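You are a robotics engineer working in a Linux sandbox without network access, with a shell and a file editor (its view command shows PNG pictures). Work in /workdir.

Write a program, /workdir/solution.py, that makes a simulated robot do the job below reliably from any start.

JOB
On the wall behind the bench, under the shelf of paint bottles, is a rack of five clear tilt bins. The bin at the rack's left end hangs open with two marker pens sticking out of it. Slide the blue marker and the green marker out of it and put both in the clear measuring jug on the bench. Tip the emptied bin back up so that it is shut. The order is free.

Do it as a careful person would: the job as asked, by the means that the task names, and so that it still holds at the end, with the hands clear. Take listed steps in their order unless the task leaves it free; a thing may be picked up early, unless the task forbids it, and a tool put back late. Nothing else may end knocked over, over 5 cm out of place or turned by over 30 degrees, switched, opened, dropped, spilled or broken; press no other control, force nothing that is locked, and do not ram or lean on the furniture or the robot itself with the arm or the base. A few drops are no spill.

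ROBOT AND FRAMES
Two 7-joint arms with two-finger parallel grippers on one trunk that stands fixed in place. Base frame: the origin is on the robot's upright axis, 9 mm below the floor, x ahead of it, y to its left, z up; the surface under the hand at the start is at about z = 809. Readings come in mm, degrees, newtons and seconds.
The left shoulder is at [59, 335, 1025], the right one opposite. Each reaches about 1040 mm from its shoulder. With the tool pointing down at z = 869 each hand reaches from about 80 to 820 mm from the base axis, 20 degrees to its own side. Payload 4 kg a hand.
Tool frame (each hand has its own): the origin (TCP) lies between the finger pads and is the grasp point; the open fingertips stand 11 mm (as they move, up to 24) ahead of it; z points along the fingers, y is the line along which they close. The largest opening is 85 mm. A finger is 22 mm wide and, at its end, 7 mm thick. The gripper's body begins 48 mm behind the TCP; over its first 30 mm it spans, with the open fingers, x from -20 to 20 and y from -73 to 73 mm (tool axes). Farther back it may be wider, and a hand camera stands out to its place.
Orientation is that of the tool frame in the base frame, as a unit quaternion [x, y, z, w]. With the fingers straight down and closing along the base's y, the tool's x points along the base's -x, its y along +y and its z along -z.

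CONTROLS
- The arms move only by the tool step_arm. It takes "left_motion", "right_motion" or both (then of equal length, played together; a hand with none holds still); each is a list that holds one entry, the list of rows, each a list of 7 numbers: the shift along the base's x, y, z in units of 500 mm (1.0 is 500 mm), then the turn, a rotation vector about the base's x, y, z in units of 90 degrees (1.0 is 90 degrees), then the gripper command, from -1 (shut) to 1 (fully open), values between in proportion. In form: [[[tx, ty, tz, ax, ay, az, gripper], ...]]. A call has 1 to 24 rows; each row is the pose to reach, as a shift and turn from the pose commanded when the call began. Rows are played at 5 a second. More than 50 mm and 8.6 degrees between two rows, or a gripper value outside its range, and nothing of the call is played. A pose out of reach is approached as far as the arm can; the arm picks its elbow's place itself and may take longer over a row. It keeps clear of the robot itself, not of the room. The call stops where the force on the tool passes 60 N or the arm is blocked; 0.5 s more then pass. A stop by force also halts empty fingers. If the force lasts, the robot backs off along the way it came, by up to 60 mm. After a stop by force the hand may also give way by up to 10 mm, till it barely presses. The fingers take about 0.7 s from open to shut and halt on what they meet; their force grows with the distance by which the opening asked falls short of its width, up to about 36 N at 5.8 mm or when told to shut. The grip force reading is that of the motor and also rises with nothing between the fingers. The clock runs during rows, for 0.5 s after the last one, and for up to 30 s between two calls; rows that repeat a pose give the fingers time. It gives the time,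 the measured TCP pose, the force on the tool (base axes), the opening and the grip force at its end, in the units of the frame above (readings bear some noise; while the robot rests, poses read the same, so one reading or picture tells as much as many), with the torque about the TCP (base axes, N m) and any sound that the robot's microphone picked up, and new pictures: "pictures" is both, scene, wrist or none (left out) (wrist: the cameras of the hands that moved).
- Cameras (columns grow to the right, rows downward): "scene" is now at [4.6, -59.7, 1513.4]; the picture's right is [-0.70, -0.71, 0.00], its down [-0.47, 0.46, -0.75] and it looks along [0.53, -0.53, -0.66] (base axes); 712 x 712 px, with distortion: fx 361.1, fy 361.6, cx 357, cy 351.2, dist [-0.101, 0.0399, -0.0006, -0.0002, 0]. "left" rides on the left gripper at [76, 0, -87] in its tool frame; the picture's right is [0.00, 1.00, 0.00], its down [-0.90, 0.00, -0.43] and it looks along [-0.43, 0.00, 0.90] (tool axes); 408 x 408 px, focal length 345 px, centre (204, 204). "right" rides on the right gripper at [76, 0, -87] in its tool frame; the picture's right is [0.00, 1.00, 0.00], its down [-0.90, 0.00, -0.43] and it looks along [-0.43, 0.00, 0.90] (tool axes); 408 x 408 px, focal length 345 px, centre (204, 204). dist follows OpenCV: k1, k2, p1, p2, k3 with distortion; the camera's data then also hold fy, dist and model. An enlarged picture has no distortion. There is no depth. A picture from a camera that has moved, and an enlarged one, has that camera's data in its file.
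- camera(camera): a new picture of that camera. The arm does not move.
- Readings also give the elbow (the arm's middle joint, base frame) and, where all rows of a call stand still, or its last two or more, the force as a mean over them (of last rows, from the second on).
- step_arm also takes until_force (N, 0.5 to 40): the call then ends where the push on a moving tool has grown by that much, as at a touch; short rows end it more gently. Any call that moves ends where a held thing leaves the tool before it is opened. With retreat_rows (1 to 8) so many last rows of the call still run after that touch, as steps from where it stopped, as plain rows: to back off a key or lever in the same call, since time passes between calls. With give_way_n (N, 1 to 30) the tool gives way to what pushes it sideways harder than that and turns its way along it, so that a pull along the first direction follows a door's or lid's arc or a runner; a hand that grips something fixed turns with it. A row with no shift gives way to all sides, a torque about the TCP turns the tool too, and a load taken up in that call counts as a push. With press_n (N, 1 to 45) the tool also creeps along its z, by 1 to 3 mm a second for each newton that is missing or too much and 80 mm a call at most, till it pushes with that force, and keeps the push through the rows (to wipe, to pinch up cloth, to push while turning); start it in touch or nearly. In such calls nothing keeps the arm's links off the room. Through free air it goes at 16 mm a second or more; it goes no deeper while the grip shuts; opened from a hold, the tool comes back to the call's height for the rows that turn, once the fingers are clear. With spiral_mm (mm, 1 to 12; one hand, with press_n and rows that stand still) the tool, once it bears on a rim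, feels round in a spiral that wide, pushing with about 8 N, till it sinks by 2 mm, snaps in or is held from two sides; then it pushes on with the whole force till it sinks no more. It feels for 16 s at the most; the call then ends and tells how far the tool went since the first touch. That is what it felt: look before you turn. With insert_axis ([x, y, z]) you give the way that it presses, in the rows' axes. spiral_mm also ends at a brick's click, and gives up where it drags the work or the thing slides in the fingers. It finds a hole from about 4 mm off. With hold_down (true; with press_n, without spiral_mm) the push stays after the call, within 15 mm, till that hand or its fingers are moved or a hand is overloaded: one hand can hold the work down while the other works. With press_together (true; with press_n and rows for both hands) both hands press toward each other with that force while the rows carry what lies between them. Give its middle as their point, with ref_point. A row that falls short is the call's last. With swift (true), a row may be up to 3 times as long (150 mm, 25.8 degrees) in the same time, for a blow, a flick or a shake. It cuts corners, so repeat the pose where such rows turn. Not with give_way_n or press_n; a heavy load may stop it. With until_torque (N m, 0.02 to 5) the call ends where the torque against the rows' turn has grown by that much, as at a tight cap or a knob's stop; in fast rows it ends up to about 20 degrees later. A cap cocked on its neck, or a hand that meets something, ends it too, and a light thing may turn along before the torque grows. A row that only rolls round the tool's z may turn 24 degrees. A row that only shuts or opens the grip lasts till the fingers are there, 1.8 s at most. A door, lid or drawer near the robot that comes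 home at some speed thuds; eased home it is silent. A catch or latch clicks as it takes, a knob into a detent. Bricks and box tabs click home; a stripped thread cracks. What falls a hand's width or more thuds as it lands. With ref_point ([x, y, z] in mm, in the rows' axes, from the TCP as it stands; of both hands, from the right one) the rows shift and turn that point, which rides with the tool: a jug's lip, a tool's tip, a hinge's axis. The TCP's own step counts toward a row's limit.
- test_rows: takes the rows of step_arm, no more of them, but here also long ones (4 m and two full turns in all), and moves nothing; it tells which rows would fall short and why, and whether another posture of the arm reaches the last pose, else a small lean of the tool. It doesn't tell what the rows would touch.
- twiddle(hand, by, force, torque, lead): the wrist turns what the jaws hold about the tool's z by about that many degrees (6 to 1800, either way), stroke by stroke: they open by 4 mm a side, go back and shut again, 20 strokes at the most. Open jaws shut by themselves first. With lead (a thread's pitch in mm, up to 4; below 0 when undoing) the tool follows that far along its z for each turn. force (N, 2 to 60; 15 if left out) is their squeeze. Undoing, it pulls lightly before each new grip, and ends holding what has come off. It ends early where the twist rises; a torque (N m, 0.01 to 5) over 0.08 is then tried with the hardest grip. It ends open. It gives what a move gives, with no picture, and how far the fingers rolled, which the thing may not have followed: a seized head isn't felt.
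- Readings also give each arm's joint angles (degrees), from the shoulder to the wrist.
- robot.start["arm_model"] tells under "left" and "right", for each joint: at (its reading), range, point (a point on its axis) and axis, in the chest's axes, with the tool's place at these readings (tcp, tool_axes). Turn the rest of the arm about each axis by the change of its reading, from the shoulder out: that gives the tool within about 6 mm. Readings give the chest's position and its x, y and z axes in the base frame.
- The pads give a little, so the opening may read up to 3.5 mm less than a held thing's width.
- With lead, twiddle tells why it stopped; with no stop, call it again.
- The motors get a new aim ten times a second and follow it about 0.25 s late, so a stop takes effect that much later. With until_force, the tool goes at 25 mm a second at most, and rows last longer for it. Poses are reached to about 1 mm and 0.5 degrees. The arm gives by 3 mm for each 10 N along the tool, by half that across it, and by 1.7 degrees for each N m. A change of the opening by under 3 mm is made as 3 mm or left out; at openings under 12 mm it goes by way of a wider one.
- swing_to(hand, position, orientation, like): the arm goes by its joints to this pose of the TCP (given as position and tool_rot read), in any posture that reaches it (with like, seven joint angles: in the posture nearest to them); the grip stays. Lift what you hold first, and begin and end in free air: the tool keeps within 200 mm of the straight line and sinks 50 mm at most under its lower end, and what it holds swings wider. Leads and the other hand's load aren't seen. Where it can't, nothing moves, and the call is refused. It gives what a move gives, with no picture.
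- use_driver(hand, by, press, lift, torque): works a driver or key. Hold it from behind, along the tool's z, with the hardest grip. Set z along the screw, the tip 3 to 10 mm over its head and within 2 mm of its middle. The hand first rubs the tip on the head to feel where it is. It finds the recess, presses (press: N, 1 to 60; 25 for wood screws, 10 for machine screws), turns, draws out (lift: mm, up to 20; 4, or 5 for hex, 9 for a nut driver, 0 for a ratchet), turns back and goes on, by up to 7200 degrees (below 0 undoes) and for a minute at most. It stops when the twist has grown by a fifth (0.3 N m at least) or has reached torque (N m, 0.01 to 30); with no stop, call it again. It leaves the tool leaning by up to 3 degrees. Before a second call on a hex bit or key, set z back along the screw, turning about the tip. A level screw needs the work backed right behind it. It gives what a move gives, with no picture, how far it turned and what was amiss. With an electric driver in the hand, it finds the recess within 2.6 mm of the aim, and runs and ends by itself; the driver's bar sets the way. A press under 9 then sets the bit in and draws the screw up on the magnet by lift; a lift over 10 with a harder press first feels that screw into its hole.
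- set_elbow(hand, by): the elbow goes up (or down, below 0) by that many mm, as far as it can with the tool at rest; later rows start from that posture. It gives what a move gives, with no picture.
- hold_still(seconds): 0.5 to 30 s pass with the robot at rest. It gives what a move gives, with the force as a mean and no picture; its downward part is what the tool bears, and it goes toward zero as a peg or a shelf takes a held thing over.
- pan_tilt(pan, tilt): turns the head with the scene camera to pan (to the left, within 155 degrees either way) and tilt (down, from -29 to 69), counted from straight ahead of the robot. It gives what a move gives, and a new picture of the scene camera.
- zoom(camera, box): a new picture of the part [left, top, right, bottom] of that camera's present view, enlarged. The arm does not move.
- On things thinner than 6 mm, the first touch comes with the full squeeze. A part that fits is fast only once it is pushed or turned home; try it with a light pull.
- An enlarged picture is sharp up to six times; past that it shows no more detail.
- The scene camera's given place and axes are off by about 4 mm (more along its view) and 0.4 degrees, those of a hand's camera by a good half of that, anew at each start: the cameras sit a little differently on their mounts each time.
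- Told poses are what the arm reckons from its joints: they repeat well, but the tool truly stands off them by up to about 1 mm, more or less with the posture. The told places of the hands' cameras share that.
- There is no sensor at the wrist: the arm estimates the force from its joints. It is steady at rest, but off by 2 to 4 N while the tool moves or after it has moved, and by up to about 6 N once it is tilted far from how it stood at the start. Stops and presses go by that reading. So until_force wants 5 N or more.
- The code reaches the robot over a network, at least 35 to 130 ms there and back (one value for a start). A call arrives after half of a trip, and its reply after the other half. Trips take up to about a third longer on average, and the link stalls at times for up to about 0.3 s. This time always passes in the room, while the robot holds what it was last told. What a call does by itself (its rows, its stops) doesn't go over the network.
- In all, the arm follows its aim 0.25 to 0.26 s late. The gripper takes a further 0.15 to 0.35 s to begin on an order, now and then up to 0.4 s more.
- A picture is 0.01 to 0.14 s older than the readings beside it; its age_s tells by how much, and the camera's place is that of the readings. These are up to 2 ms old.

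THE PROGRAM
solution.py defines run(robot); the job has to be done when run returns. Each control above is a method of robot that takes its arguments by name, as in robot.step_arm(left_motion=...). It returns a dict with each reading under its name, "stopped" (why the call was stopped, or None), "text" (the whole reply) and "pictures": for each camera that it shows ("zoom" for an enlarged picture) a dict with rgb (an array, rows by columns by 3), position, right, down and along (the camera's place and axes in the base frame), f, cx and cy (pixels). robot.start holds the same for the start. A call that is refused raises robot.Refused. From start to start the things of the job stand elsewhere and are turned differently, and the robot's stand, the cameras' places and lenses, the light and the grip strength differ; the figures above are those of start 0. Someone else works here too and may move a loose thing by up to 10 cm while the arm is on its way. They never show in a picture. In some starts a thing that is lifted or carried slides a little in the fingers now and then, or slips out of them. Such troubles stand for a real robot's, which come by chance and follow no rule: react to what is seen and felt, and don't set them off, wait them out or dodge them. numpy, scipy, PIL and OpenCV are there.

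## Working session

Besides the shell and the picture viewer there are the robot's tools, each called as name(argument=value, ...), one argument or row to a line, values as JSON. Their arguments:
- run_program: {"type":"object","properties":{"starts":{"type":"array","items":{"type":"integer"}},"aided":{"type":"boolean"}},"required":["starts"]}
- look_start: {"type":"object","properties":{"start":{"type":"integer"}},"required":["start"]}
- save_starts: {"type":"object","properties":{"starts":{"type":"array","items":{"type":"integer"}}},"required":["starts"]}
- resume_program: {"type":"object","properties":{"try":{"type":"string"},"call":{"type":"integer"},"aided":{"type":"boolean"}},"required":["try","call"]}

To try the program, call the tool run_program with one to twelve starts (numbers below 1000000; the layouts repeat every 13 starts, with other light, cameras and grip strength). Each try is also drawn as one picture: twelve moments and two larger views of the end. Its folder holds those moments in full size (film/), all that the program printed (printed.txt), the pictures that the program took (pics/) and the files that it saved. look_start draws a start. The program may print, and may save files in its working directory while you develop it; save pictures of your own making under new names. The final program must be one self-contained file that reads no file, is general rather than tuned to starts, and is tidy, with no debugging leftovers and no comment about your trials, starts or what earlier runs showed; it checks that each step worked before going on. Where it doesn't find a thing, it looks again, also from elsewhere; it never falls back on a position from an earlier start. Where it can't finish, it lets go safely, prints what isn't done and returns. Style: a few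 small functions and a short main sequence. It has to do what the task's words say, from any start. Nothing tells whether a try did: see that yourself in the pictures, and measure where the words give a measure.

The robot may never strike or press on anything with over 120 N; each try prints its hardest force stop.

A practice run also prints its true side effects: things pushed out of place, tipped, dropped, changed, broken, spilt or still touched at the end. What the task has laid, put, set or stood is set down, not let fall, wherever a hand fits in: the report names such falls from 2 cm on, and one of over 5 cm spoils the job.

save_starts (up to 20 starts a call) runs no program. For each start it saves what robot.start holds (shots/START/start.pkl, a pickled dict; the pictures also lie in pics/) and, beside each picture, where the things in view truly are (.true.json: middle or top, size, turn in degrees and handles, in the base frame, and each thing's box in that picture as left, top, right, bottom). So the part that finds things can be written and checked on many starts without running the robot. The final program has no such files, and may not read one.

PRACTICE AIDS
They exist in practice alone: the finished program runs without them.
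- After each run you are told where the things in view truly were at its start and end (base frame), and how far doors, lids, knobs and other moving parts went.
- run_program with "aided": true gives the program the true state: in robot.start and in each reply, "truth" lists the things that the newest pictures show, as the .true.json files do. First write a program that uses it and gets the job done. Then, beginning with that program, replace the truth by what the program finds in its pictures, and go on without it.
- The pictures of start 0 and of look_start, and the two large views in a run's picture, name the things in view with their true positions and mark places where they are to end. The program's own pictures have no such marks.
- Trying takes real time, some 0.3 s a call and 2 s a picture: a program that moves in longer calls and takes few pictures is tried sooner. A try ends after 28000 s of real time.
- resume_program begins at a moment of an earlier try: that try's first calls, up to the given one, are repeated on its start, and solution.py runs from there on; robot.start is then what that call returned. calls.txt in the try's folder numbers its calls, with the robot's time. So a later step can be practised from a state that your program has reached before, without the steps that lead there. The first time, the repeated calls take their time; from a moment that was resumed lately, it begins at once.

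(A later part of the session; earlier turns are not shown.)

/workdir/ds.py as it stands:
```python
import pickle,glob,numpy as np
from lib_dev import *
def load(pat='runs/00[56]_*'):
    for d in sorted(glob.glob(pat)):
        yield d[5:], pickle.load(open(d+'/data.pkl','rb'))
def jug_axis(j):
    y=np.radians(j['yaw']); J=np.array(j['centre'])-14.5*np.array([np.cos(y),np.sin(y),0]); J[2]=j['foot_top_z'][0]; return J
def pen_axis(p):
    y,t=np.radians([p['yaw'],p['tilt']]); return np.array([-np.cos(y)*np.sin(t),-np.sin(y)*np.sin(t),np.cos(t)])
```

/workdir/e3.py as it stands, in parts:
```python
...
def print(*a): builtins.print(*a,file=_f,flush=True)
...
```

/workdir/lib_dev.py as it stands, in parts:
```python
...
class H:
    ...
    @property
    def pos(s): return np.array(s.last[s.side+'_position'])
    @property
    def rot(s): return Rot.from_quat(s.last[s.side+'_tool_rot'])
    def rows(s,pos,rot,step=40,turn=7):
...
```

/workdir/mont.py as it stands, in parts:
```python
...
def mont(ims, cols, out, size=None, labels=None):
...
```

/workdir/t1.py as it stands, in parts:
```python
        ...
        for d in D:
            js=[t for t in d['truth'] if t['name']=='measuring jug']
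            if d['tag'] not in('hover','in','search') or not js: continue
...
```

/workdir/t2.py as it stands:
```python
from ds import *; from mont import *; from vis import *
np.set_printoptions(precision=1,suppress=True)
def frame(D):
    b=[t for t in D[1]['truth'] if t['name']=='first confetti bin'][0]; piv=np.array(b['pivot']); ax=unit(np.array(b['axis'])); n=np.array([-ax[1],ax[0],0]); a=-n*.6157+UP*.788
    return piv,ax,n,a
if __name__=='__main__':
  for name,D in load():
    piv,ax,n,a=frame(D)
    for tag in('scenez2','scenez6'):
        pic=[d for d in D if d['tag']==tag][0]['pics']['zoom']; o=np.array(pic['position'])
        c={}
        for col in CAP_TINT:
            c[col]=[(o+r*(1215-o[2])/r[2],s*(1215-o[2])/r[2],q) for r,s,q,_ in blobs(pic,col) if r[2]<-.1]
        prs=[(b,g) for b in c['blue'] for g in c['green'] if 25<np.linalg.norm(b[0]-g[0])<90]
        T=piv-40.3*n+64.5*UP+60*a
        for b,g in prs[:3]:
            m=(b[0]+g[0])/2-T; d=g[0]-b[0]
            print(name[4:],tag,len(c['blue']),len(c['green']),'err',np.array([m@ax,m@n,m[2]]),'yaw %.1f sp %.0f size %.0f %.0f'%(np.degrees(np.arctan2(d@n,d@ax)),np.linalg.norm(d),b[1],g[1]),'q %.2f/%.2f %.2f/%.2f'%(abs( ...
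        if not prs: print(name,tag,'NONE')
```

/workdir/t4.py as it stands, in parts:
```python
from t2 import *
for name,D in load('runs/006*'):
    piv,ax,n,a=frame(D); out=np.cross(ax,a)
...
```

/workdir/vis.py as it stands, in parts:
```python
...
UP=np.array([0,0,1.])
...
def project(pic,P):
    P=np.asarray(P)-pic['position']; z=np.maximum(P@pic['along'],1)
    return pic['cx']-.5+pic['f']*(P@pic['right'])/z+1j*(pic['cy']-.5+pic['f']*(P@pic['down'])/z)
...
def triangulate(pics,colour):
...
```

View /workdir/tmp/m.png

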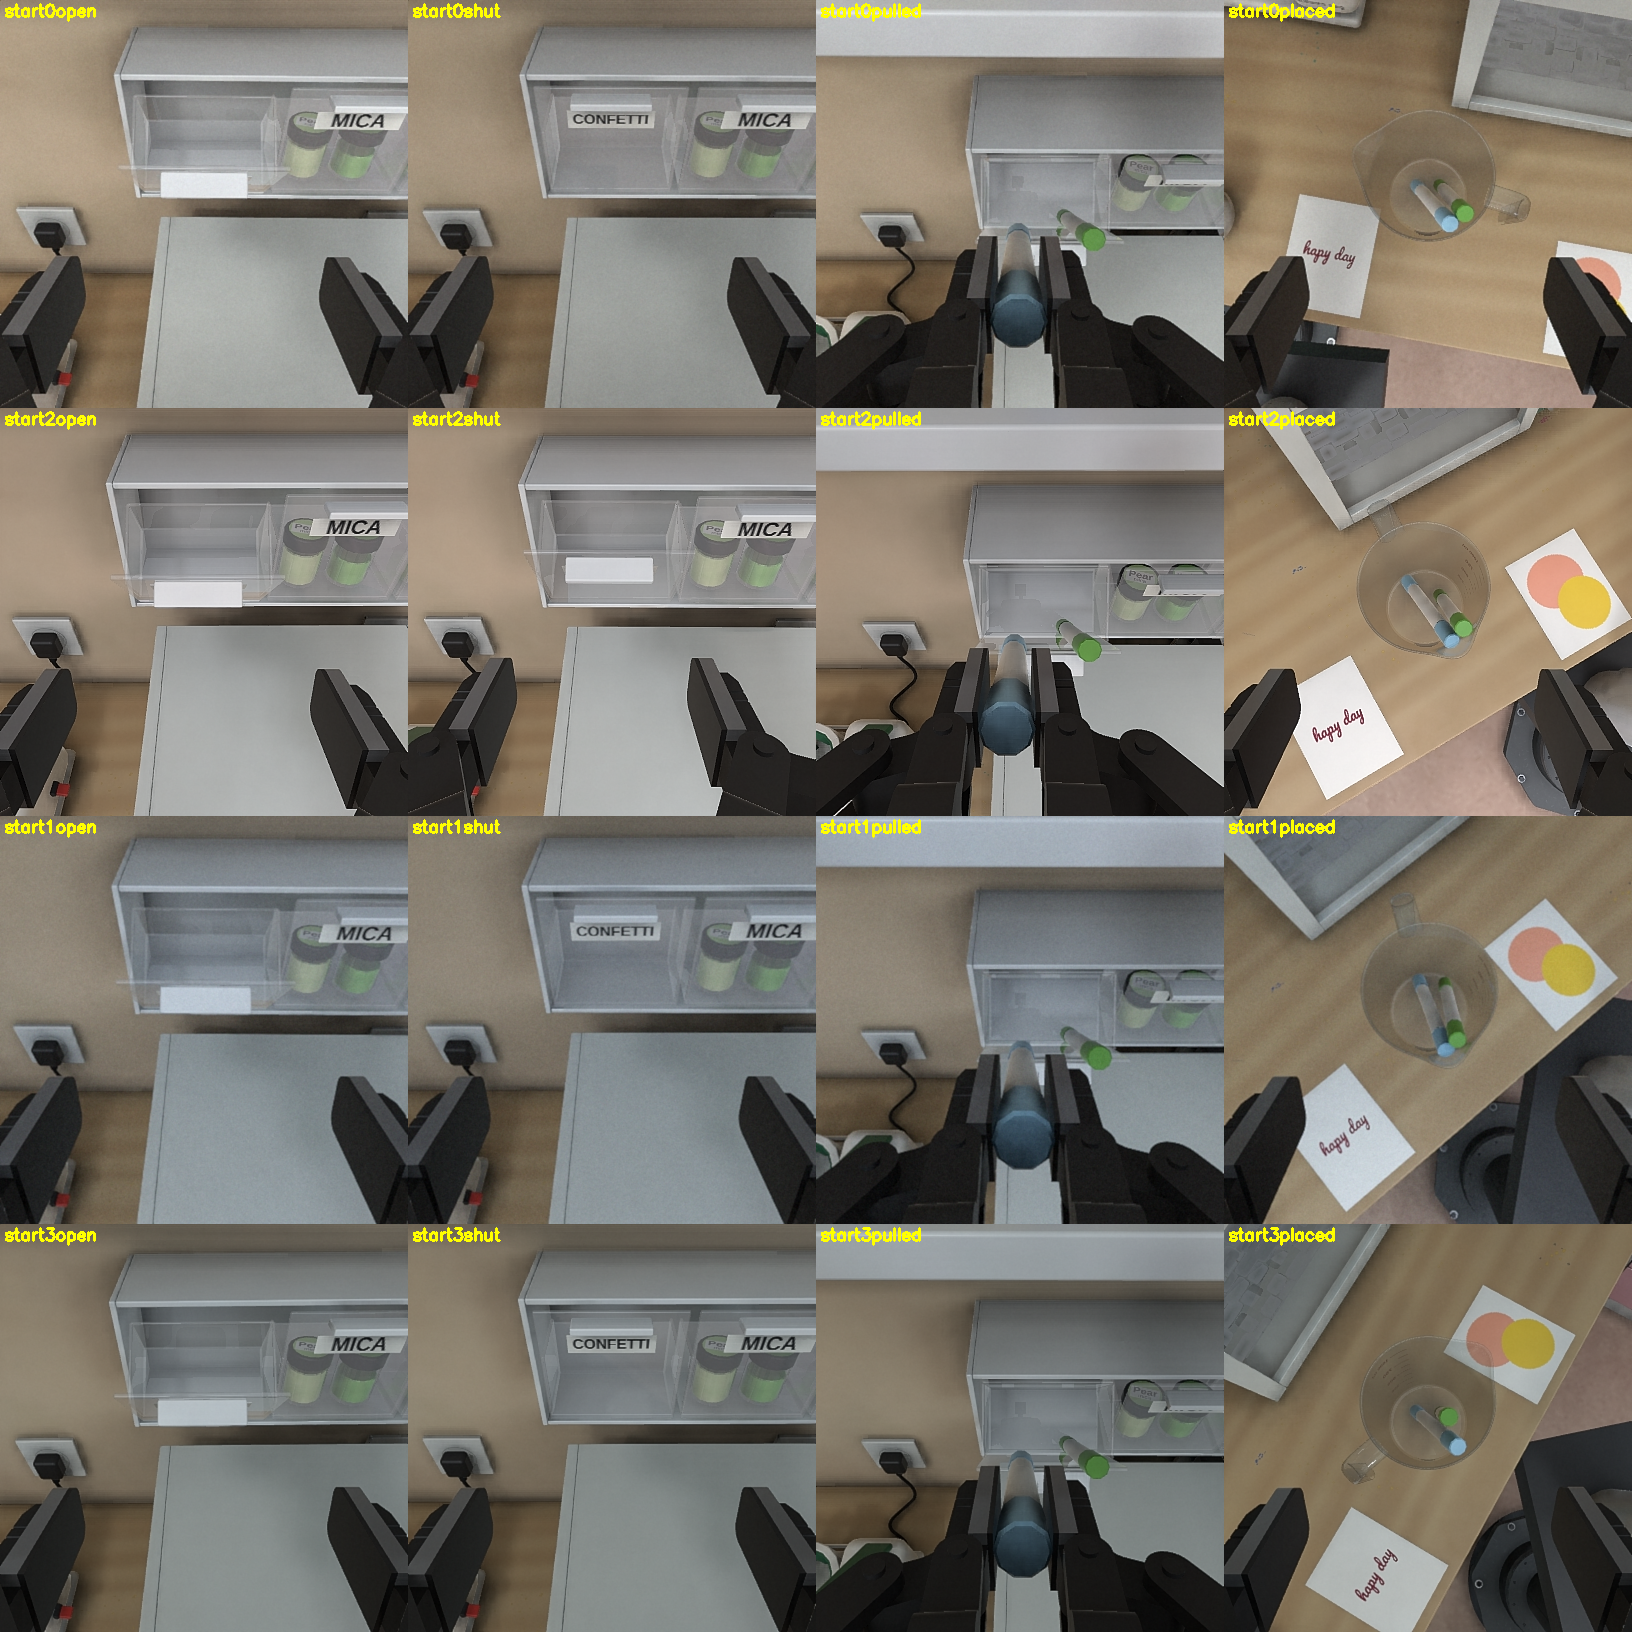

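```bash
cd /workdir && cat >> vis.py <<'E'
def edge_field(pic,s1=0.9,s2=1.0,k=3):
    im=cv2.GaussianBlur(np.log(pic['rgb'].astype(np.float32)+25),(0,0),s1)
    g=cv2.Sobel(im,-1,1,0)+1j*cv2.Sobel(im,-1,0,1)
    t=ndimage.gaussian_filter((g*g).sum(2),s2); e=ndimage.gaussian_filter((abs(g)**2).sum(2),s2)
    return t/(e+k*np.median(e))
def edge_match(pic,field,lines):
    uv=project(pic,lines); step=np.diff(uv,axis=-1); mid=uv[...,1:]-step/2
    e=ndimage.map_coordinates(field,[mid.imag,mid.real],order=1)
    return (-e*np.conj(step/(abs(step)+1e-9))**2).real.mean(-1)
E
cat > t5.py <<'E'
from t2 import *
import time
def poly(pts,n=8): return np.concatenate([np.linspace(a,b,n,endpoint=False) for a,b in zip(pts,pts[1:])]+[np.array(pts[-1:],float)])
F=poly([(11,49.5,-15),(11,49.5,11),(11,42.5,11),(-11,42.5,11),(-11,42.5,-15)])
g=np.arange(-9,9.1,1); S=np.array(list(itertools.product(g,g,np.arange(-12,12.1,1))))
ims=[];E=[]
for name,D in load('runs/006*'):
    piv,ax,n,a=frame(D); out=np.cross(ax,a)
    ds=[d for d in D if d['tag']=='pens']; offs=[]
    for d in ds[:2]:
        pic=d['pics'][d['side']]; R=Rot.from_quat(d['read'][d['side']+'_tool_rot']); p=np.array(d['read'][d['side']+'_position'])
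        fld=edge_field(pic,k=200)
        sc=sum(edge_match(pic,fld,p+R.apply(F*[1,k,1])+R.apply(S)[:,None]) for k in(-1,1))/2
        o=S[sc.argmax()]; offs.append(o)
    im=cv2.resize(pic['rgb'][...,::-1],None,fx=2,fy=2)
    for k in(-1,1):
        for c in project(pic,p+R.apply(F*[1,k,1]+o)): cv2.circle(im,(int(2*c.real+1),int(2*c.imag+1)),1,(0,0,255),-1)
    ims.append(im[470:780])
    P=[t[0] for t in triangulate([d['pics'][d['side']] for d in ds[:2]],'green') if t[1]>12 and t[1]<30][0]
    m=P-(piv-40.3*n+64.5*UP+25*ax); m2=m-R.apply(np.mean(offs,0)); B=np.c_[ax,a,out]; E.append(np.r_[m@B,m2@B])
    print(name,offs,round(sc.max(),2),m@B,m2@B)
print(np.mean(E,0),np.std(E,0))
mont(ims[:4],2,'tmp/m.png')
E
python3 t5.py
```

```text
006_start1 [array([ 2.,  2., -7.]), array([ 3.,  1., -8.])] 0.45 [ 0.7 76.4 -2.4] [-0.8 68.6 -1.8]
006_start10 [array([-1., -1., -2.]), array([-1.,  0., -1.])] 0.5 [-2.  67.5  0.6] [-1.5 66.2 -0.7]
006_start11 [array([-3.,  2., -2.]), array([-3.,  2., -2.])] 0.59 [ 1.  66.4  2.5] [-1.  65.1 -0.9]
006_start12 [array([-1.,  5., -3.]), array([-1.,  5., -4.])] 0.46 [ 5.7 68.5  0.7] [ 0.7 65.3 -1.1]
006_start13 [array([ 0.,  2., -2.]), array([ 0.,  1., -2.])] 0.49 [ 1.1 68.  -0.3] [-0.4 66.1 -0.8]
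006_start15 [array([ 1.,  1., -5.]), array([ 1.,  1., -6.])] 0.65 [ 0.5 73.2 -0.1] [-0.4 67.6 -0.4]
006_start17 [array([ 0.,  1., -3.]), array([ 0.,  1., -3.])] 0.58 [ 0.7 69.6  0.2] [-0.3 66.7 -0.5]
006_start20 [array([-2.,  1., -2.]), array([-2.,  1., -2.])] 0.6 [ 1.1 69.1  1.8] [ 0.1 67.6 -0.6]
006_start3 [array([ 0.,  2., -6.]), array([ 0.,  2., -5.])] 0.64 [ 0.7 70.   1. ] [-1.3 64.6 -0.4]
006_start6 [array([-1.,  1.,  0.]), array([-1.,  1.,  0.])] 0.56 [ 1.7 66.2  0.2] [ 0.7 66.4 -0.8]
006_start8 [array([0., 0., 1.]), array([0., 0., 1.])] 0.56 [ 0.9 63.8  0.6] [ 0.9 64.8  0.8]
006_start9 [array([-1.,  0.,  3.]), array([-1.,  0.,  3.])] 0.61 [-1.7 63.7  0.7] [-1.7 66.9  0.5]
[ 0.9 68.5  0.4 -0.4 66.3 -0.6] [1.8 3.5 1.1 0.8 1.2 0.7]
```

View /workdir/tmp/m.png

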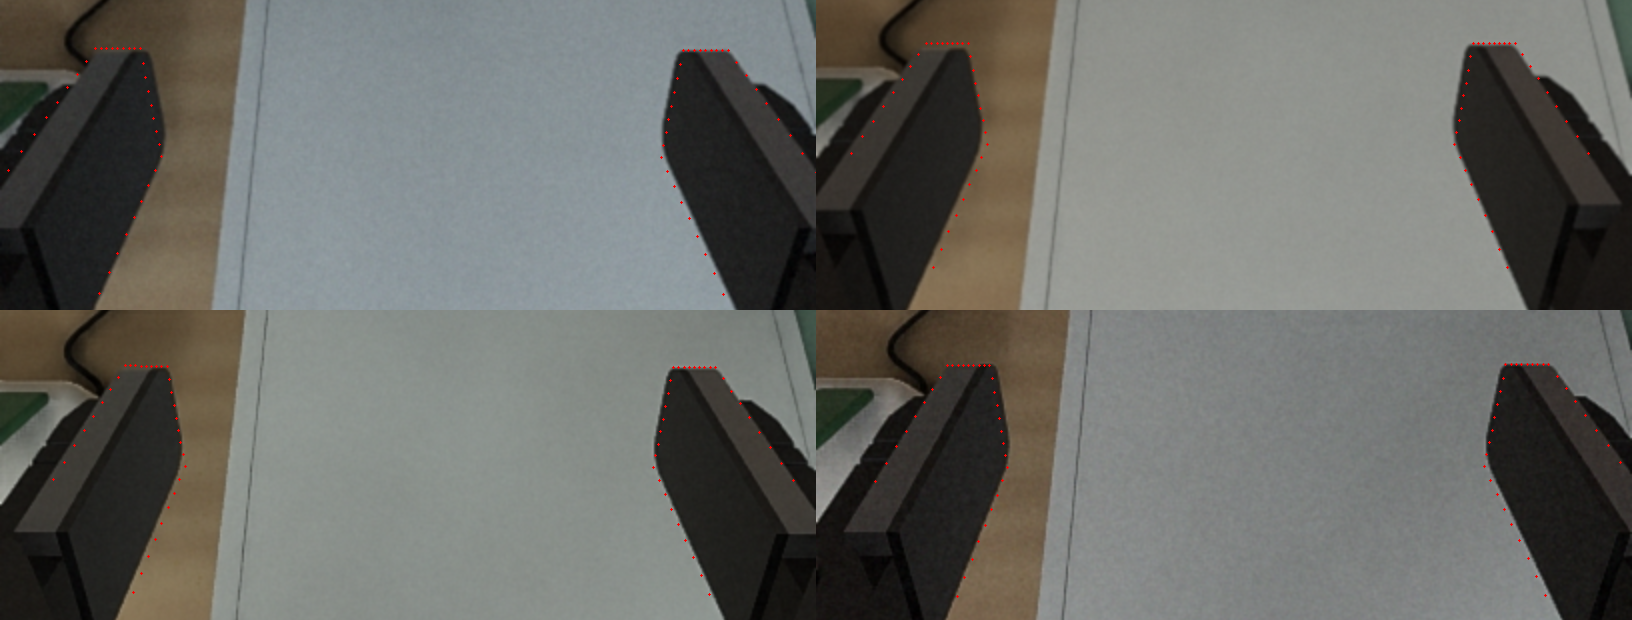

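```bash
cd /workdir && cat > t6.py <<'E'
from t2 import *
import time,sys
from multiprocessing import Pool
th=np.linspace(0,2*np.pi,41)
def ring(r,z): return np.c_[r*np.cos(th),r*np.sin(th),z+0*th]
def scores(pic,near,rad,step=2.5,**kw):
    g=np.arange(-rad,rad+.1,step); S=near+np.array([(x,y,0) for x in g for y in g])
    uv=project(pic,S+70*UP); S=S[(abs(uv.real-204)<200)&(abs(uv.imag-204)<200)]
    f=edge_field(pic,**kw)
    return S,np.array([edge_match(pic,f,S[:,None]+ring(r,z)) for r,z in((49,4),(59,144))])
def one(x):
    name,D=x; out=[]
    piv,ax,n,a=frame(D)
    J=jug_axis([t for d in D for t in d['truth'] if t['name']=='measuring jug'][0])
    for i,d in enumerate(D):
        if d['tag'] not in('search','hover','in','placed'): continue
        pic=d['pics'][d['side']]
        S,sc=scores(pic,J+[1,1,0],300 if d['tag']=='search' else 150)
        if not len(S): continue
        s=np.sqrt(np.clip(sc,0,1).prod(0)); e=np.linalg.norm(S-J,axis=1)
        t=np.where(e<10,s,0).argmax(); f=np.where(e>20,s,0).argmax(); uv=project(pic,J+144*UP)
        out.append((name,d['tag'],i,s[t] if e[t]<10 else 0,e[t],s[f],e[f],sc[:,t],sc[:,f],uv))
    return out
if __name__=='__main__':
    R=sum(Pool(2).map(one,list(load())),[])
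    pickle.dump(R,open('tmp/R.pkl','wb'))
    np.set_printoptions(precision=2)
    for tag in('search','hover','in','placed'):
        r=[x for x in R if x[1]==tag and abs(x[9].real-204)<170 and abs(x[9].imag-204)<170]
        print(tag,len(r),'true',np.percentile([x[3] for x in r],[0,10,50,100]),'err',np.percentile([x[4] for x in r],[50,90,100]),'false',np.percentile([x[5] for x in R if x[1]==tag],[50,90,100]))
        for x in sorted(r,key=lambda x:x[3]-x[5])[:3]: print('   ',x[0],x[2],np.array(x[3:7]),x[7],x[8],np.round(x[9]))
E
time python3 t6.py
```

```text
search 21 true [0.4  0.51 0.66 0.85] err [2.12 4.27 6.67] false [0.25 0.44 0.57]
    006_start12 7 [  0.51   6.67   0.57 197.73] [0.54 0.48] [0.84 0.39] (217+87j)
    005_start0 7 [  0.41   3.64   0.45 288.6 ] [0.55 0.3 ] [0.81 0.24] (372+49j)
    006_start12 6 [  0.4    4.12   0.23 165.75] [0.35 0.47] [0.31 0.17] (63+156j)
hover 64 true [0.35 0.46 0.58 0.75] err [1.8  4.27 6.58] false [0.25 0.28 0.29]
    006_start12 16 [  0.35   6.58   0.26 111.97] [0.35 0.36] [0.28 0.24] (205+190j)
    006_start12 9 [  0.4    4.12   0.27 181.94] [0.43 0.36] [0.39 0.18] (202+189j)
    006_start12 17 [  0.38   6.58   0.24 181.94] [0.4  0.35] [0.3  0.19] (202+172j)
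in 32 true [0.24 0.27 0.34 0.52] err [1.8  3.81 6.58] false [0.16 0.18 0.19]
    006_start1 18 [ 0.24  1.8   0.19 83.15] [0.23 0.24] [0.21 0.18] (164+265j)
    005_start5 18 [ 0.27  1.8   0.17 80.86] [0.31 0.24] [0.34 0.09] (165+268j)
    006_start12 11 [  0.28   6.58   0.17 151.7 ] [0.37 0.21] [0.18 0.15] (239+267j)
placed 32 true [0.46 0.59 0.69 0.8 ] err [1.8  4.27 6.58] false [0.25 0.29 0.31]
    006_start12 19 [  0.46   6.58   0.23 180.56] [0.42 0.5 ] [0.23 0.23] (203+175j)
    006_start12 12 [  0.5    6.58   0.22 114.35] [0.49 0.5 ] [0.24 0.19] (203+176j)
    006_start1 19 [  0.58   2.12   0.25 167.97] [0.56 0.6 ] [0.29 0.22] (203+174j)
real	0m12.254s
user	0m20.776s
sys	0m3.110s
```

```bash
cd /workdir && cat > t7.py <<'E'
from t6 import *
R=pickle.load(open('tmp/R.pkl','rb')); DD=dict(load())
r=sorted([x for x in R if x[1]=='search'],key=lambda x:-x[5])[:4]+sorted([x for x in R if x[1]=='hover'],key=lambda x:x[3])[:2]+sorted([x for x in R if x[1]=='in'],key=lambda x:x[3])[:2]
ims=[];lab=[]
for x in r:
    D=DD[x[0]]; d=D[x[2]]; pic=d['pics'][d['side']]
    J=jug_axis([t for d in D for t in d['truth'] if t['name']=='measuring jug'][0])
    S,sc=scores(pic,J+[1,1,0],300); s=np.sqrt(np.clip(sc,0,1).prod(0)); e=np.linalg.norm(S-J,axis=1)
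    im=pic['rgb'][...,::-1].copy()
    for P,c in((S[np.where(e<10,s,0).argmax()],(0,255,0)),(S[np.where(e>20,s,0).argmax()],(0,0,255))):
        for rr,z in((49,4),(59,144)):
            for u in project(pic,P+ring(rr,z))[::2]: cv2.circle(im,(int(u.real+.5),int(u.imag+.5)),1,c,-1)
    ims.append(im); lab.append('%s %.2f %.2f'%(x[0][4:],x[3],x[5]))
mont(ims,4,'tmp/m.png',None,lab)
E
python3 t7.py
```

```text
(no output)
```

View /workdir/tmp/m.png

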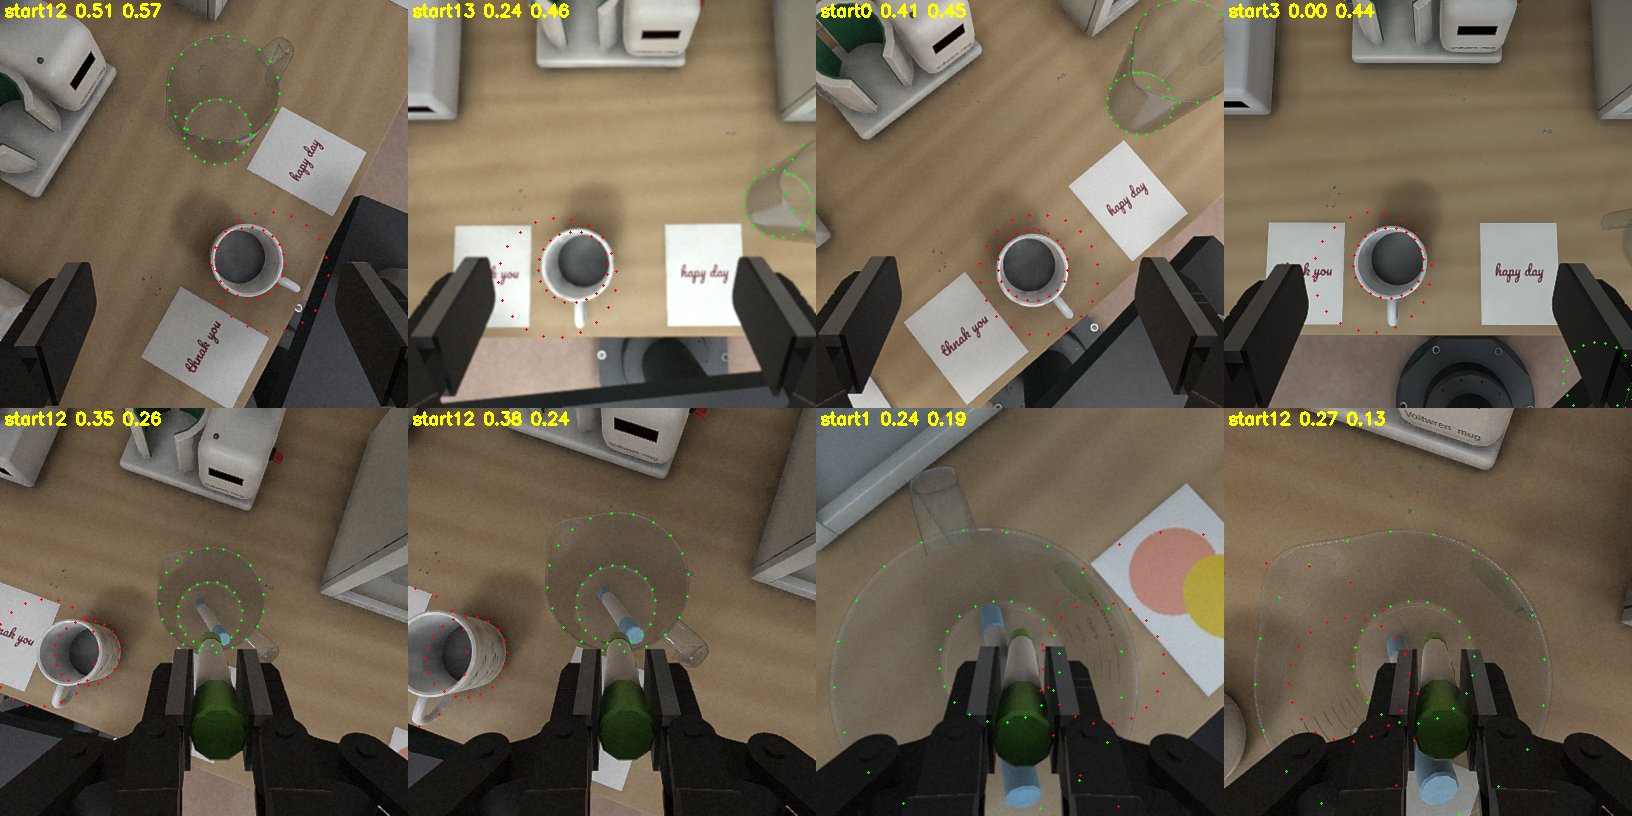

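```bash
cd /workdir && python3 - <<'E'
s=open('vis.py').read()
s=s.replace("def edge_field(pic,s1=0.9,s2=1.0,k=3):","def edge_field(pic,s1=0.9,s2=1.0,k=3,top=1e9):").replace("return t/(e+k*np.median(e))","return t/(e+k*np.median(e))/(1+(e/top)**2)")
open('vis.py','w').write(s)
E
cat > t8.py <<'E'
from t2 import *
def poly(pts,n=8): return np.concatenate([np.linspace(a,b,n,endpoint=False) for a,b in zip(pts,pts[1:])]+[np.array(pts[-1:],float)])
F=poly([(11,49.5,-15),(10,49.5,10),(10,42.5,10),(-10,42.5,10),(-11,42.5,-15)])
g=np.arange(-9,9.1,1); S=np.array(list(itertools.product(g,g,np.arange(-12,12.1,1))))
out=[];O=[]
for name,D in load():
    d=[d for d in D if d['tag']=='open'][0]
    pic=d['pics'][d['side']]; R=Rot.from_quat(d['read'][d['side']+'_tool_rot']); p=np.array(d['read'][d['side']+'_position'])
    fld=edge_field(pic,k=200)
    sc=sum(edge_match(pic,fld,p+R.apply(F*[1,k,1])+R.apply(S)[:,None]) for k in(-1,1))/2
    o=S[sc.argmax()]; O.append(np.r_[o,sc.max()])
    for d in D:
        if d['side'] and d['side'] in d['pics']:
            d['pics'][d['side']]['position']=np.array(d['pics'][d['side']]['position'])-Rot.from_quat(d['read'][d['side']+'_tool_rot']).apply(o)
    out.append((name,D))
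print(np.array(O).T,np.mean(O,0))
pickle.dump(out,open('tmp/cal.pkl','wb'))
E
python3 t8.py
cat > t9.py <<'E'
from t6 import *
CAL=pickle.load(open('tmp/cal.pkl','rb'))
def one(x):
    (name,D),kw=CAL[x[0]],x[1]; out=[]
    J=jug_axis([t for d in D for t in d['truth'] if t['name']=='measuring jug'][0])
    for i,d in enumerate(D):
        if d['tag'] not in('search','hover','in','placed'): continue
        pic=d['pics'][d['side']]
        S,sc=scores(pic,J+[1,1,0],300 if d['tag']=='search' else 150,**kw)
        if not len(S): continue
        s=np.sqrt(np.clip(sc,0,1).prod(0)); e=np.linalg.norm(S-J,axis=1)
        t=np.where(e<10,s,0).argmax(); f=np.where(e>20,s,0).argmax(); uv=project(pic,J+144*UP)
        out.append((name,d['tag'],i,s[t] if e[t]<10 else 0,e[t],s[f],e[f],sc[:,t],sc[:,f],uv))
    return out
np.set_printoptions(precision=2)
for kw in (dict(),dict(top=1),dict(top=.5),dict(top=1,k=1.5),dict(top=1,s1=1.2,s2=1.2,k=2),dict(top=1,s1=.9,s2=1.6,k=1),dict(top=.6,s1=1.5,s2=1.5,k=2)):
    R=sum(Pool(2).map(one,[(i,kw) for i in range(len(CAL))]),[]); print(kw)
    for tag in('search','hover','in','placed'):
        r=[x for x in R if x[1]==tag and abs(x[9].real-204)<170 and abs(x[9].imag-204)<170]
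        print('  ',tag,len(r),'true',np.percentile([x[3] for x in r],[0,10,50]),'err',np.percentile([x[4] for x in r],[90,100]),'false',np.percentile([x[5] for x in R if x[1]==tag],[50,90,100]))
E
time python3 t9.py
```

```text
[[-1.  -2.  -1.   3.   3.   0.  -2.  -1.   1.   1.   0.  -1.   0.  -1.
   0.  -1. ]
 [ 1.  -3.   1.  -1.   2.   0.   1.   5.   2.   1.   1.   1.   2.   1.
   0.   0. ]
 [ 2.   1.   0.  -3.  -6.  -1.  -1.  -2.  -1.  -4.  -2.  -2.  -3.   2.
   3.   5. ]
 [ 0.5  0.6  0.5  0.6  0.5  0.5  0.5  0.5  0.5  0.7  0.6  0.5  0.6  0.5
   0.5  0.7]] [-0.1  0.9 -0.8  0.6]
{}
   search 21 true [0.39 0.52 0.65] err [3.64 4.27] false [0.25 0.43 0.57]
   hover 64 true [0.36 0.46 0.57] err [3.64 4.27] false [0.24 0.28 0.31]
   in 32 true [0.26 0.29 0.35] err [2.12 2.12] false [0.16 0.18 0.2 ]
   placed 32 true [0.47 0.61 0.7 ] err [2.12 2.12] false [0.25 0.29 0.29]
{'top': 1}
   search 21 true [0.37 0.47 0.59] err [4.12 4.95] false [0.17 0.24 0.27]
   hover 64 true [0.34 0.42 0.51] err [3.81 4.27] false [0.16 0.19 0.22]
   in 32 true [0.27 0.3  0.34] err [2.09 2.12] false [0.11 0.14 0.15]
   placed 32 true [0.44 0.53 0.61] err [2.12 2.12] false [0.21 0.23 0.24]
{'top': 0.5}
   search 21 true [0.32 0.4  0.48] err [4.12 4.95] false [0.15 0.22 0.24]
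   hover 64 true [0.28 0.33 0.42] err [4.12 5.32] false [0.13 0.16 0.18]
   in 32 true [0.25 0.28 0.32] err [2.09 2.12] false [0.11 0.13 0.14]
   placed 32 true [0.38 0.43 0.52] err [4.09 4.27] false [0.18 0.2  0.22]
{'top': 1, 'k': 1.5}
   search 21 true [0.43 0.56 0.67] err [4.12 4.95] false [0.2  0.29 0.31]
   hover 64 true [0.41 0.48 0.57] err [3.81 4.27] false [0.19 0.22 0.24]
   in 32 true [0.33 0.34 0.4 ] err [2.09 2.12] false [0.14 0.16 0.18]
   placed 32 true [0.52 0.59 0.67] err [2.12 2.12] false [0.24 0.26 0.28]
{'top': 1, 's1': 1.2, 's2': 1.2, 'k': 2}
   search 21 true [0.4  0.54 0.64] err [4.12 4.95] false [0.2 0.3 0.3]
   hover 64 true [0.39 0.47 0.56] err [3.81 4.27] false [0.19 0.23 0.25]
   in 32 true [0.32 0.34 0.39] err [2.09 2.12] false [0.14 0.16 0.17]
   placed 32 true [0.51 0.6  0.68] err [2.12 2.12] false [0.24 0.26 0.28]
{'top': 1, 's1': 0.9, 's2': 1.6, 'k': 1}
   search 21 true [0.43 0.56 0.67] err [4.12 4.95] false [0.24 0.31 0.32]
   hover 64 true [0.43 0.49 0.57] err [3.81 4.12] false [0.2  0.25 0.27]
   in 32 true [0.33 0.35 0.41] err [2.12 3.64] false [0.14 0.16 0.19]
   placed 32 true [0.54 0.6  0.69] err [2.12 4.27] false [0.26 0.29 0.32]
{'top': 0.6, 's1': 1.5, 's2': 1.5, 'k': 2}
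   search 21 true [0.36 0.48 0.58] err [4.12 4.95] false [0.22 0.29 0.31]
   hover 64 true [0.37 0.45 0.52] err [3.76 4.12] false [0.18 0.22 0.23]
   in 32 true [0.3  0.32 0.38] err [2.12 3.64] false [0.13 0.15 0.16]
   placed 32 true [0.5  0.56 0.64] err [2.12 4.12] false [0.23 0.26 0.27]
real	1m24.606s
user	2m26.507s
sys	0m19.278s
```

save_starts(
  starts=[100,101,102,103,104,105,106,107,108,109,110,111,112,113,114,115,116,117,118,119],
)

```text
shots/100: start.pkl, pics/000_scene.true.json, pics/000_right.true.json, pics/000_left.true.json
shots/101: start.pkl, pics/000_scene.true.json, pics/000_right.true.json, pics/000_left.true.json
shots/102: start.pkl, pics/000_scene.true.json, pics/000_right.true.json, pics/000_left.true.json
shots/103: start.pkl, pics/000_scene.true.json, pics/000_right.true.json, pics/000_left.true.json
shots/104: start.pkl, pics/000_scene.true.json, pics/000_right.true.json, pics/000_left.true.json
shots/105: start.pkl, pics/000_scene.true.json, pics/000_right.true.json, pics/000_left.true.json
shots/106: start.pkl, pics/000_scene.true.json, pics/000_right.true.json, pics/000_left.true.json
shots/107: start.pkl, pics/000_scene.true.json, pics/000_right.true.json, pics/000_left.true.json
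shots/108: start.pkl, pics/000_scene.true.json, pics/000_right.true.json, pics/000_left.true.json
shots/109: start.pkl, pics/000_scene.true.json, pics/000_right.true.json, pics/000_left.true.json
shots/110: start.pkl, pics/000_scene.true.json, pics/000_right.true.json, pics/000_left.true.json
shots/111: start.pkl, pics/000_scene.true.json, pics/000_right.true.json, pics/000_left.true.json
shots/112: start.pkl, pics/000_scene.true.json, pics/000_right.true.json, pics/000_left.true.json
shots/113: start.pkl, pics/000_scene.true.json, pics/000_right.true.json, pics/000_left.true.json
shots/114: start.pkl, pics/000_scene.true.json, pics/000_right.true.json, pics/000_left.true.json
shots/115: start.pkl, pics/000_scene.true.json, pics/000_right.true.json, pics/000_left.true.json
shots/116: start.pkl, pics/000_scene.true.json, pics/000_right.true.json, pics/000_left.true.json
shots/117: start.pkl, pics/000_scene.true.json, pics/000_right.true.json, pics/000_left.true.json
shots/118: start.pkl, pics/000_scene.true.json, pics/000_right.true.json, pics/000_left.true.json
shots/119: start.pkl, pics/000_scene.true.json, pics/000_right.true.json, pics/000_left.true.json
```

```bash
cd /workdir && cat > t10.py <<'E'
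import json,glob,pickle,numpy as np,os
from lib_dev import *
np.set_printoptions(precision=0,suppress=True)
UP=np.array([0,0,1.])
for s in sorted(map(int,os.listdir('shots'))):
    st=pickle.load(open(f'shots/{s}/start.pkl','rb'))
    T=[]
    for f in glob.glob(f'shots/{s}/pics/*.true.json'):
        t=json.load(open(f)); T+=t['things'] if isinstance(t,dict) else t
    b=[t for t in T if t['name']=='first confetti bin']; j=[t for t in T if t['name']=='measuring jug']
    pan=st['head pan, tilt'][0]
    line=f"{s} pan {pan:.0f} L{np.array(st['left_position'])} R{np.array(st['right_position'])}"
    if b:
        piv=np.array(b[0]['pivot']); ax=np.array(b[0]['axis']); n=np.array([-ax[1],ax[0],0]); w=piv-305*n+206*UP
        line+=f" piv {piv} yaw {np.degrees(np.arctan2(n[1],n[0])):.0f} reach L/R {np.array([np.linalg.norm(w-[60,k*330,1025]) for k in (1,-1)])}"
    if j: line+=f" jug {np.array(j[0]['centre'][:2])}"
    print(line)
E
python3 t10.py
```

```text
0 pan -45 L[ 485.  227. 1130.] R[ 374. -335. 1129.] piv [ 769. -595. 1113.] yaw -5 reach L/R [1027.  553.] jug [ 396. -517.]
1 pan -34 L[ 374.  336. 1129.] R[ 164. -659. 1129.] piv [ 663. -640. 1108.] yaw -39 reach L/R [907. 480.] jug [ 338. -395.]
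2 pan -72 L[ 373.  336. 1129.] R[  62. -673. 1129.] jug [ 210. -604.]
3 pan -54 L[ 373.  335. 1130.] R[ 374. -335. 1130.] piv [ 626. -782. 1098.] yaw -41 reach L/R [1010.  504.] jug [ 299. -506.]
4 pan 5 L[ 374.  335. 1130.] R[ 373. -336. 1129.] piv [ 930.  164. 1097.] yaw 3 reach L/R [655. 791.] jug [535. 152.]
5 pan -46 L[ 373.  336. 1130.] R[ 164. -656. 1129.] piv [ 620. -755. 1106.] yaw -43 reach L/R [983. 493.] jug [ 261. -442.]
6 pan -8 L[ 373.  335. 1129.] R[ 374. -336. 1129.] piv [ 853. -181. 1110.] yaw -3 reach L/R [752. 592.] jug [ 460. -129.]
7 pan -19 L[ 374.  335. 1129.] R[ 374. -336. 1130.] piv [ 864. -491. 1098.] yaw -39 reach L/R [893. 635.] jug [ 718. -155.]
8 pan 35 L[ 374.  336. 1129.] R[ 374. -336. 1129.] piv [ 872.  353. 1109.] yaw 2 reach L/R [584. 892.] jug [445. 328.]
9 pan 8 L[ 374.  336. 1130.] R[ 500. -335. 1129.] piv [ 809.   16. 1099.] yaw -7 reach L/R [596. 652.] jug [484. 230.]
10 pan -1 L[ 373.  336. 1129.] R[ 374. -336. 1129.] piv [ 822. -119. 1106.] yaw 1 reach L/R [704. 578.] jug [ 461. -150.]
11 pan 27 L[ 374.  335. 1129.] R[ 373. -336. 1129.] piv [ 791.  232. 1108.] yaw 2 reach L/R [526. 755.] jug [427. 240.]
12 pan -34 L[ 748.  160. 1130.] R[ 164. -656. 1129.] piv [ 727. -684. 1105.] yaw -7 reach L/R [1082.  562.] jug [ 406. -463.]
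100 pan -14 L[ 373.  335. 1130.] R[ 373. -335. 1130.] piv [ 906. -448. 1101.] yaw -7 reach L/R [962. 618.] jug [ 581. -234.]
101 pan 16 L[ 374.  335. 1129.] R[ 374. -336. 1129.] piv [ 770.  331. 1105.] yaw 1 reach L/R [496. 824.] jug [409. 299.]
102 pan -51 L[ 374.  335. 1130.] R[ 174. -658. 1129.] piv [ 661. -681. 1098.] yaw -43 reach L/R [928. 491.] jug [ 410. -417.]
103 pan -56 L[ 748.  159. 1129.] R[ 174. -655. 1129.] piv [ 727. -684. 1113.] yaw -7 reach L/R [1084.  566.] jug [ 406. -463.]
104 pan 13 L[ 374.  335. 1130.] R[ 374. -335. 1129.] piv [ 885.  147. 1098.] yaw -5 reach L/R [610. 776.] jug [513. 225.]
105 pan 35 L[ 374.  336. 1129.] R[ 374. -335. 1130.] piv [ 747.  249. 1100.] yaw 6 reach L/R [490. 727.] jug [344. 193.]
106 pan -0 L[ 374.  335. 1130.] R[ 374. -336. 1130.] piv [ 864. -111. 1101.] yaw -4 reach L/R [710. 622.] jug [483. -82.]
107 pan -20 L[ 373.  336. 1129.] R[ 374. -335. 1129.] piv [ 849. -169. 1102.] yaw 3 reach L/R [763. 579.] jug [ 422. -205.]
108 pan -49 L[ 485.  227. 1129.] R[ 373. -335. 1129.] piv [ 868. -540. 1095.] yaw 3 reach L/R [1055.  616.] jug [ 473. -552.]
109 pan -37 L[ 374.  335. 1129.] R[ 163. -656. 1130.] piv [ 620. -755. 1098.] yaw -43 reach L/R [981. 489.] jug [ 261. -442.]
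110 pan 17 L[ 374.  335. 1130.] R[ 373. -335. 1129.] piv [ 918.   65. 1106.] yaw -3 reach L/R [670. 748.] jug [525. 117.]
111 pan -24 L[ 374.  335. 1129.] R[ 374. -335. 1130.] piv [ 864. -491. 1100.] yaw -39 reach L/R [894. 636.] jug [ 718. -155.]
112 pan 59 L[ 373.  335. 1129.] R[ 374. -335. 1130.] piv [ 581.  802. 1098.] yaw 47 reach L/R [ 488. 1002.] jug [297. 483.]
113 pan 21 L[ 374.  335. 1130.] R[ 374. -336. 1130.] piv [ 820.  116. 1104.] yaw -7 reach L/R [568. 724.] jug [495. 329.]
114 pan -12 L[ 374.  335. 1129.] R[ 374. -335. 1129.] piv [ 822. -119. 1106.] yaw 1 reach L/R [704. 578.] jug [ 461. -150.]
115 pan -1 L[ 373.  335. 1129.] R[ 374. -336. 1129.] piv [ 900.  -65. 1096.] yaw 2 reach L/R [725. 655.] jug [536. -57.]
116 pan -54 L[ 749.  159. 1129.] R[ 174. -659. 1129.] piv [ 727. -684. 1108.] yaw -7 reach L/R [1083.  563.] jug [ 406. -463.]
117 pan 12 L[ 373.  335. 1129.] R[ 374. -336. 1129.] piv [ 885.  147. 1100.] yaw -5 reach L/R [611. 777.] jug [513. 225.]
118 pan 10 L[ 373.  335. 1129.] R[ 373. -335. 1129.] piv [ 747.  249. 1102.] yaw 6 reach L/R [491. 727.] jug [344. 193.]
119 pan -73 L[ 373.  335. 1130.] R[  62. -677. 1129.] piv [ 181. -986. 1104.] yaw -94 reach L/R [1060.  474.] jug [ 210. -604.]
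```

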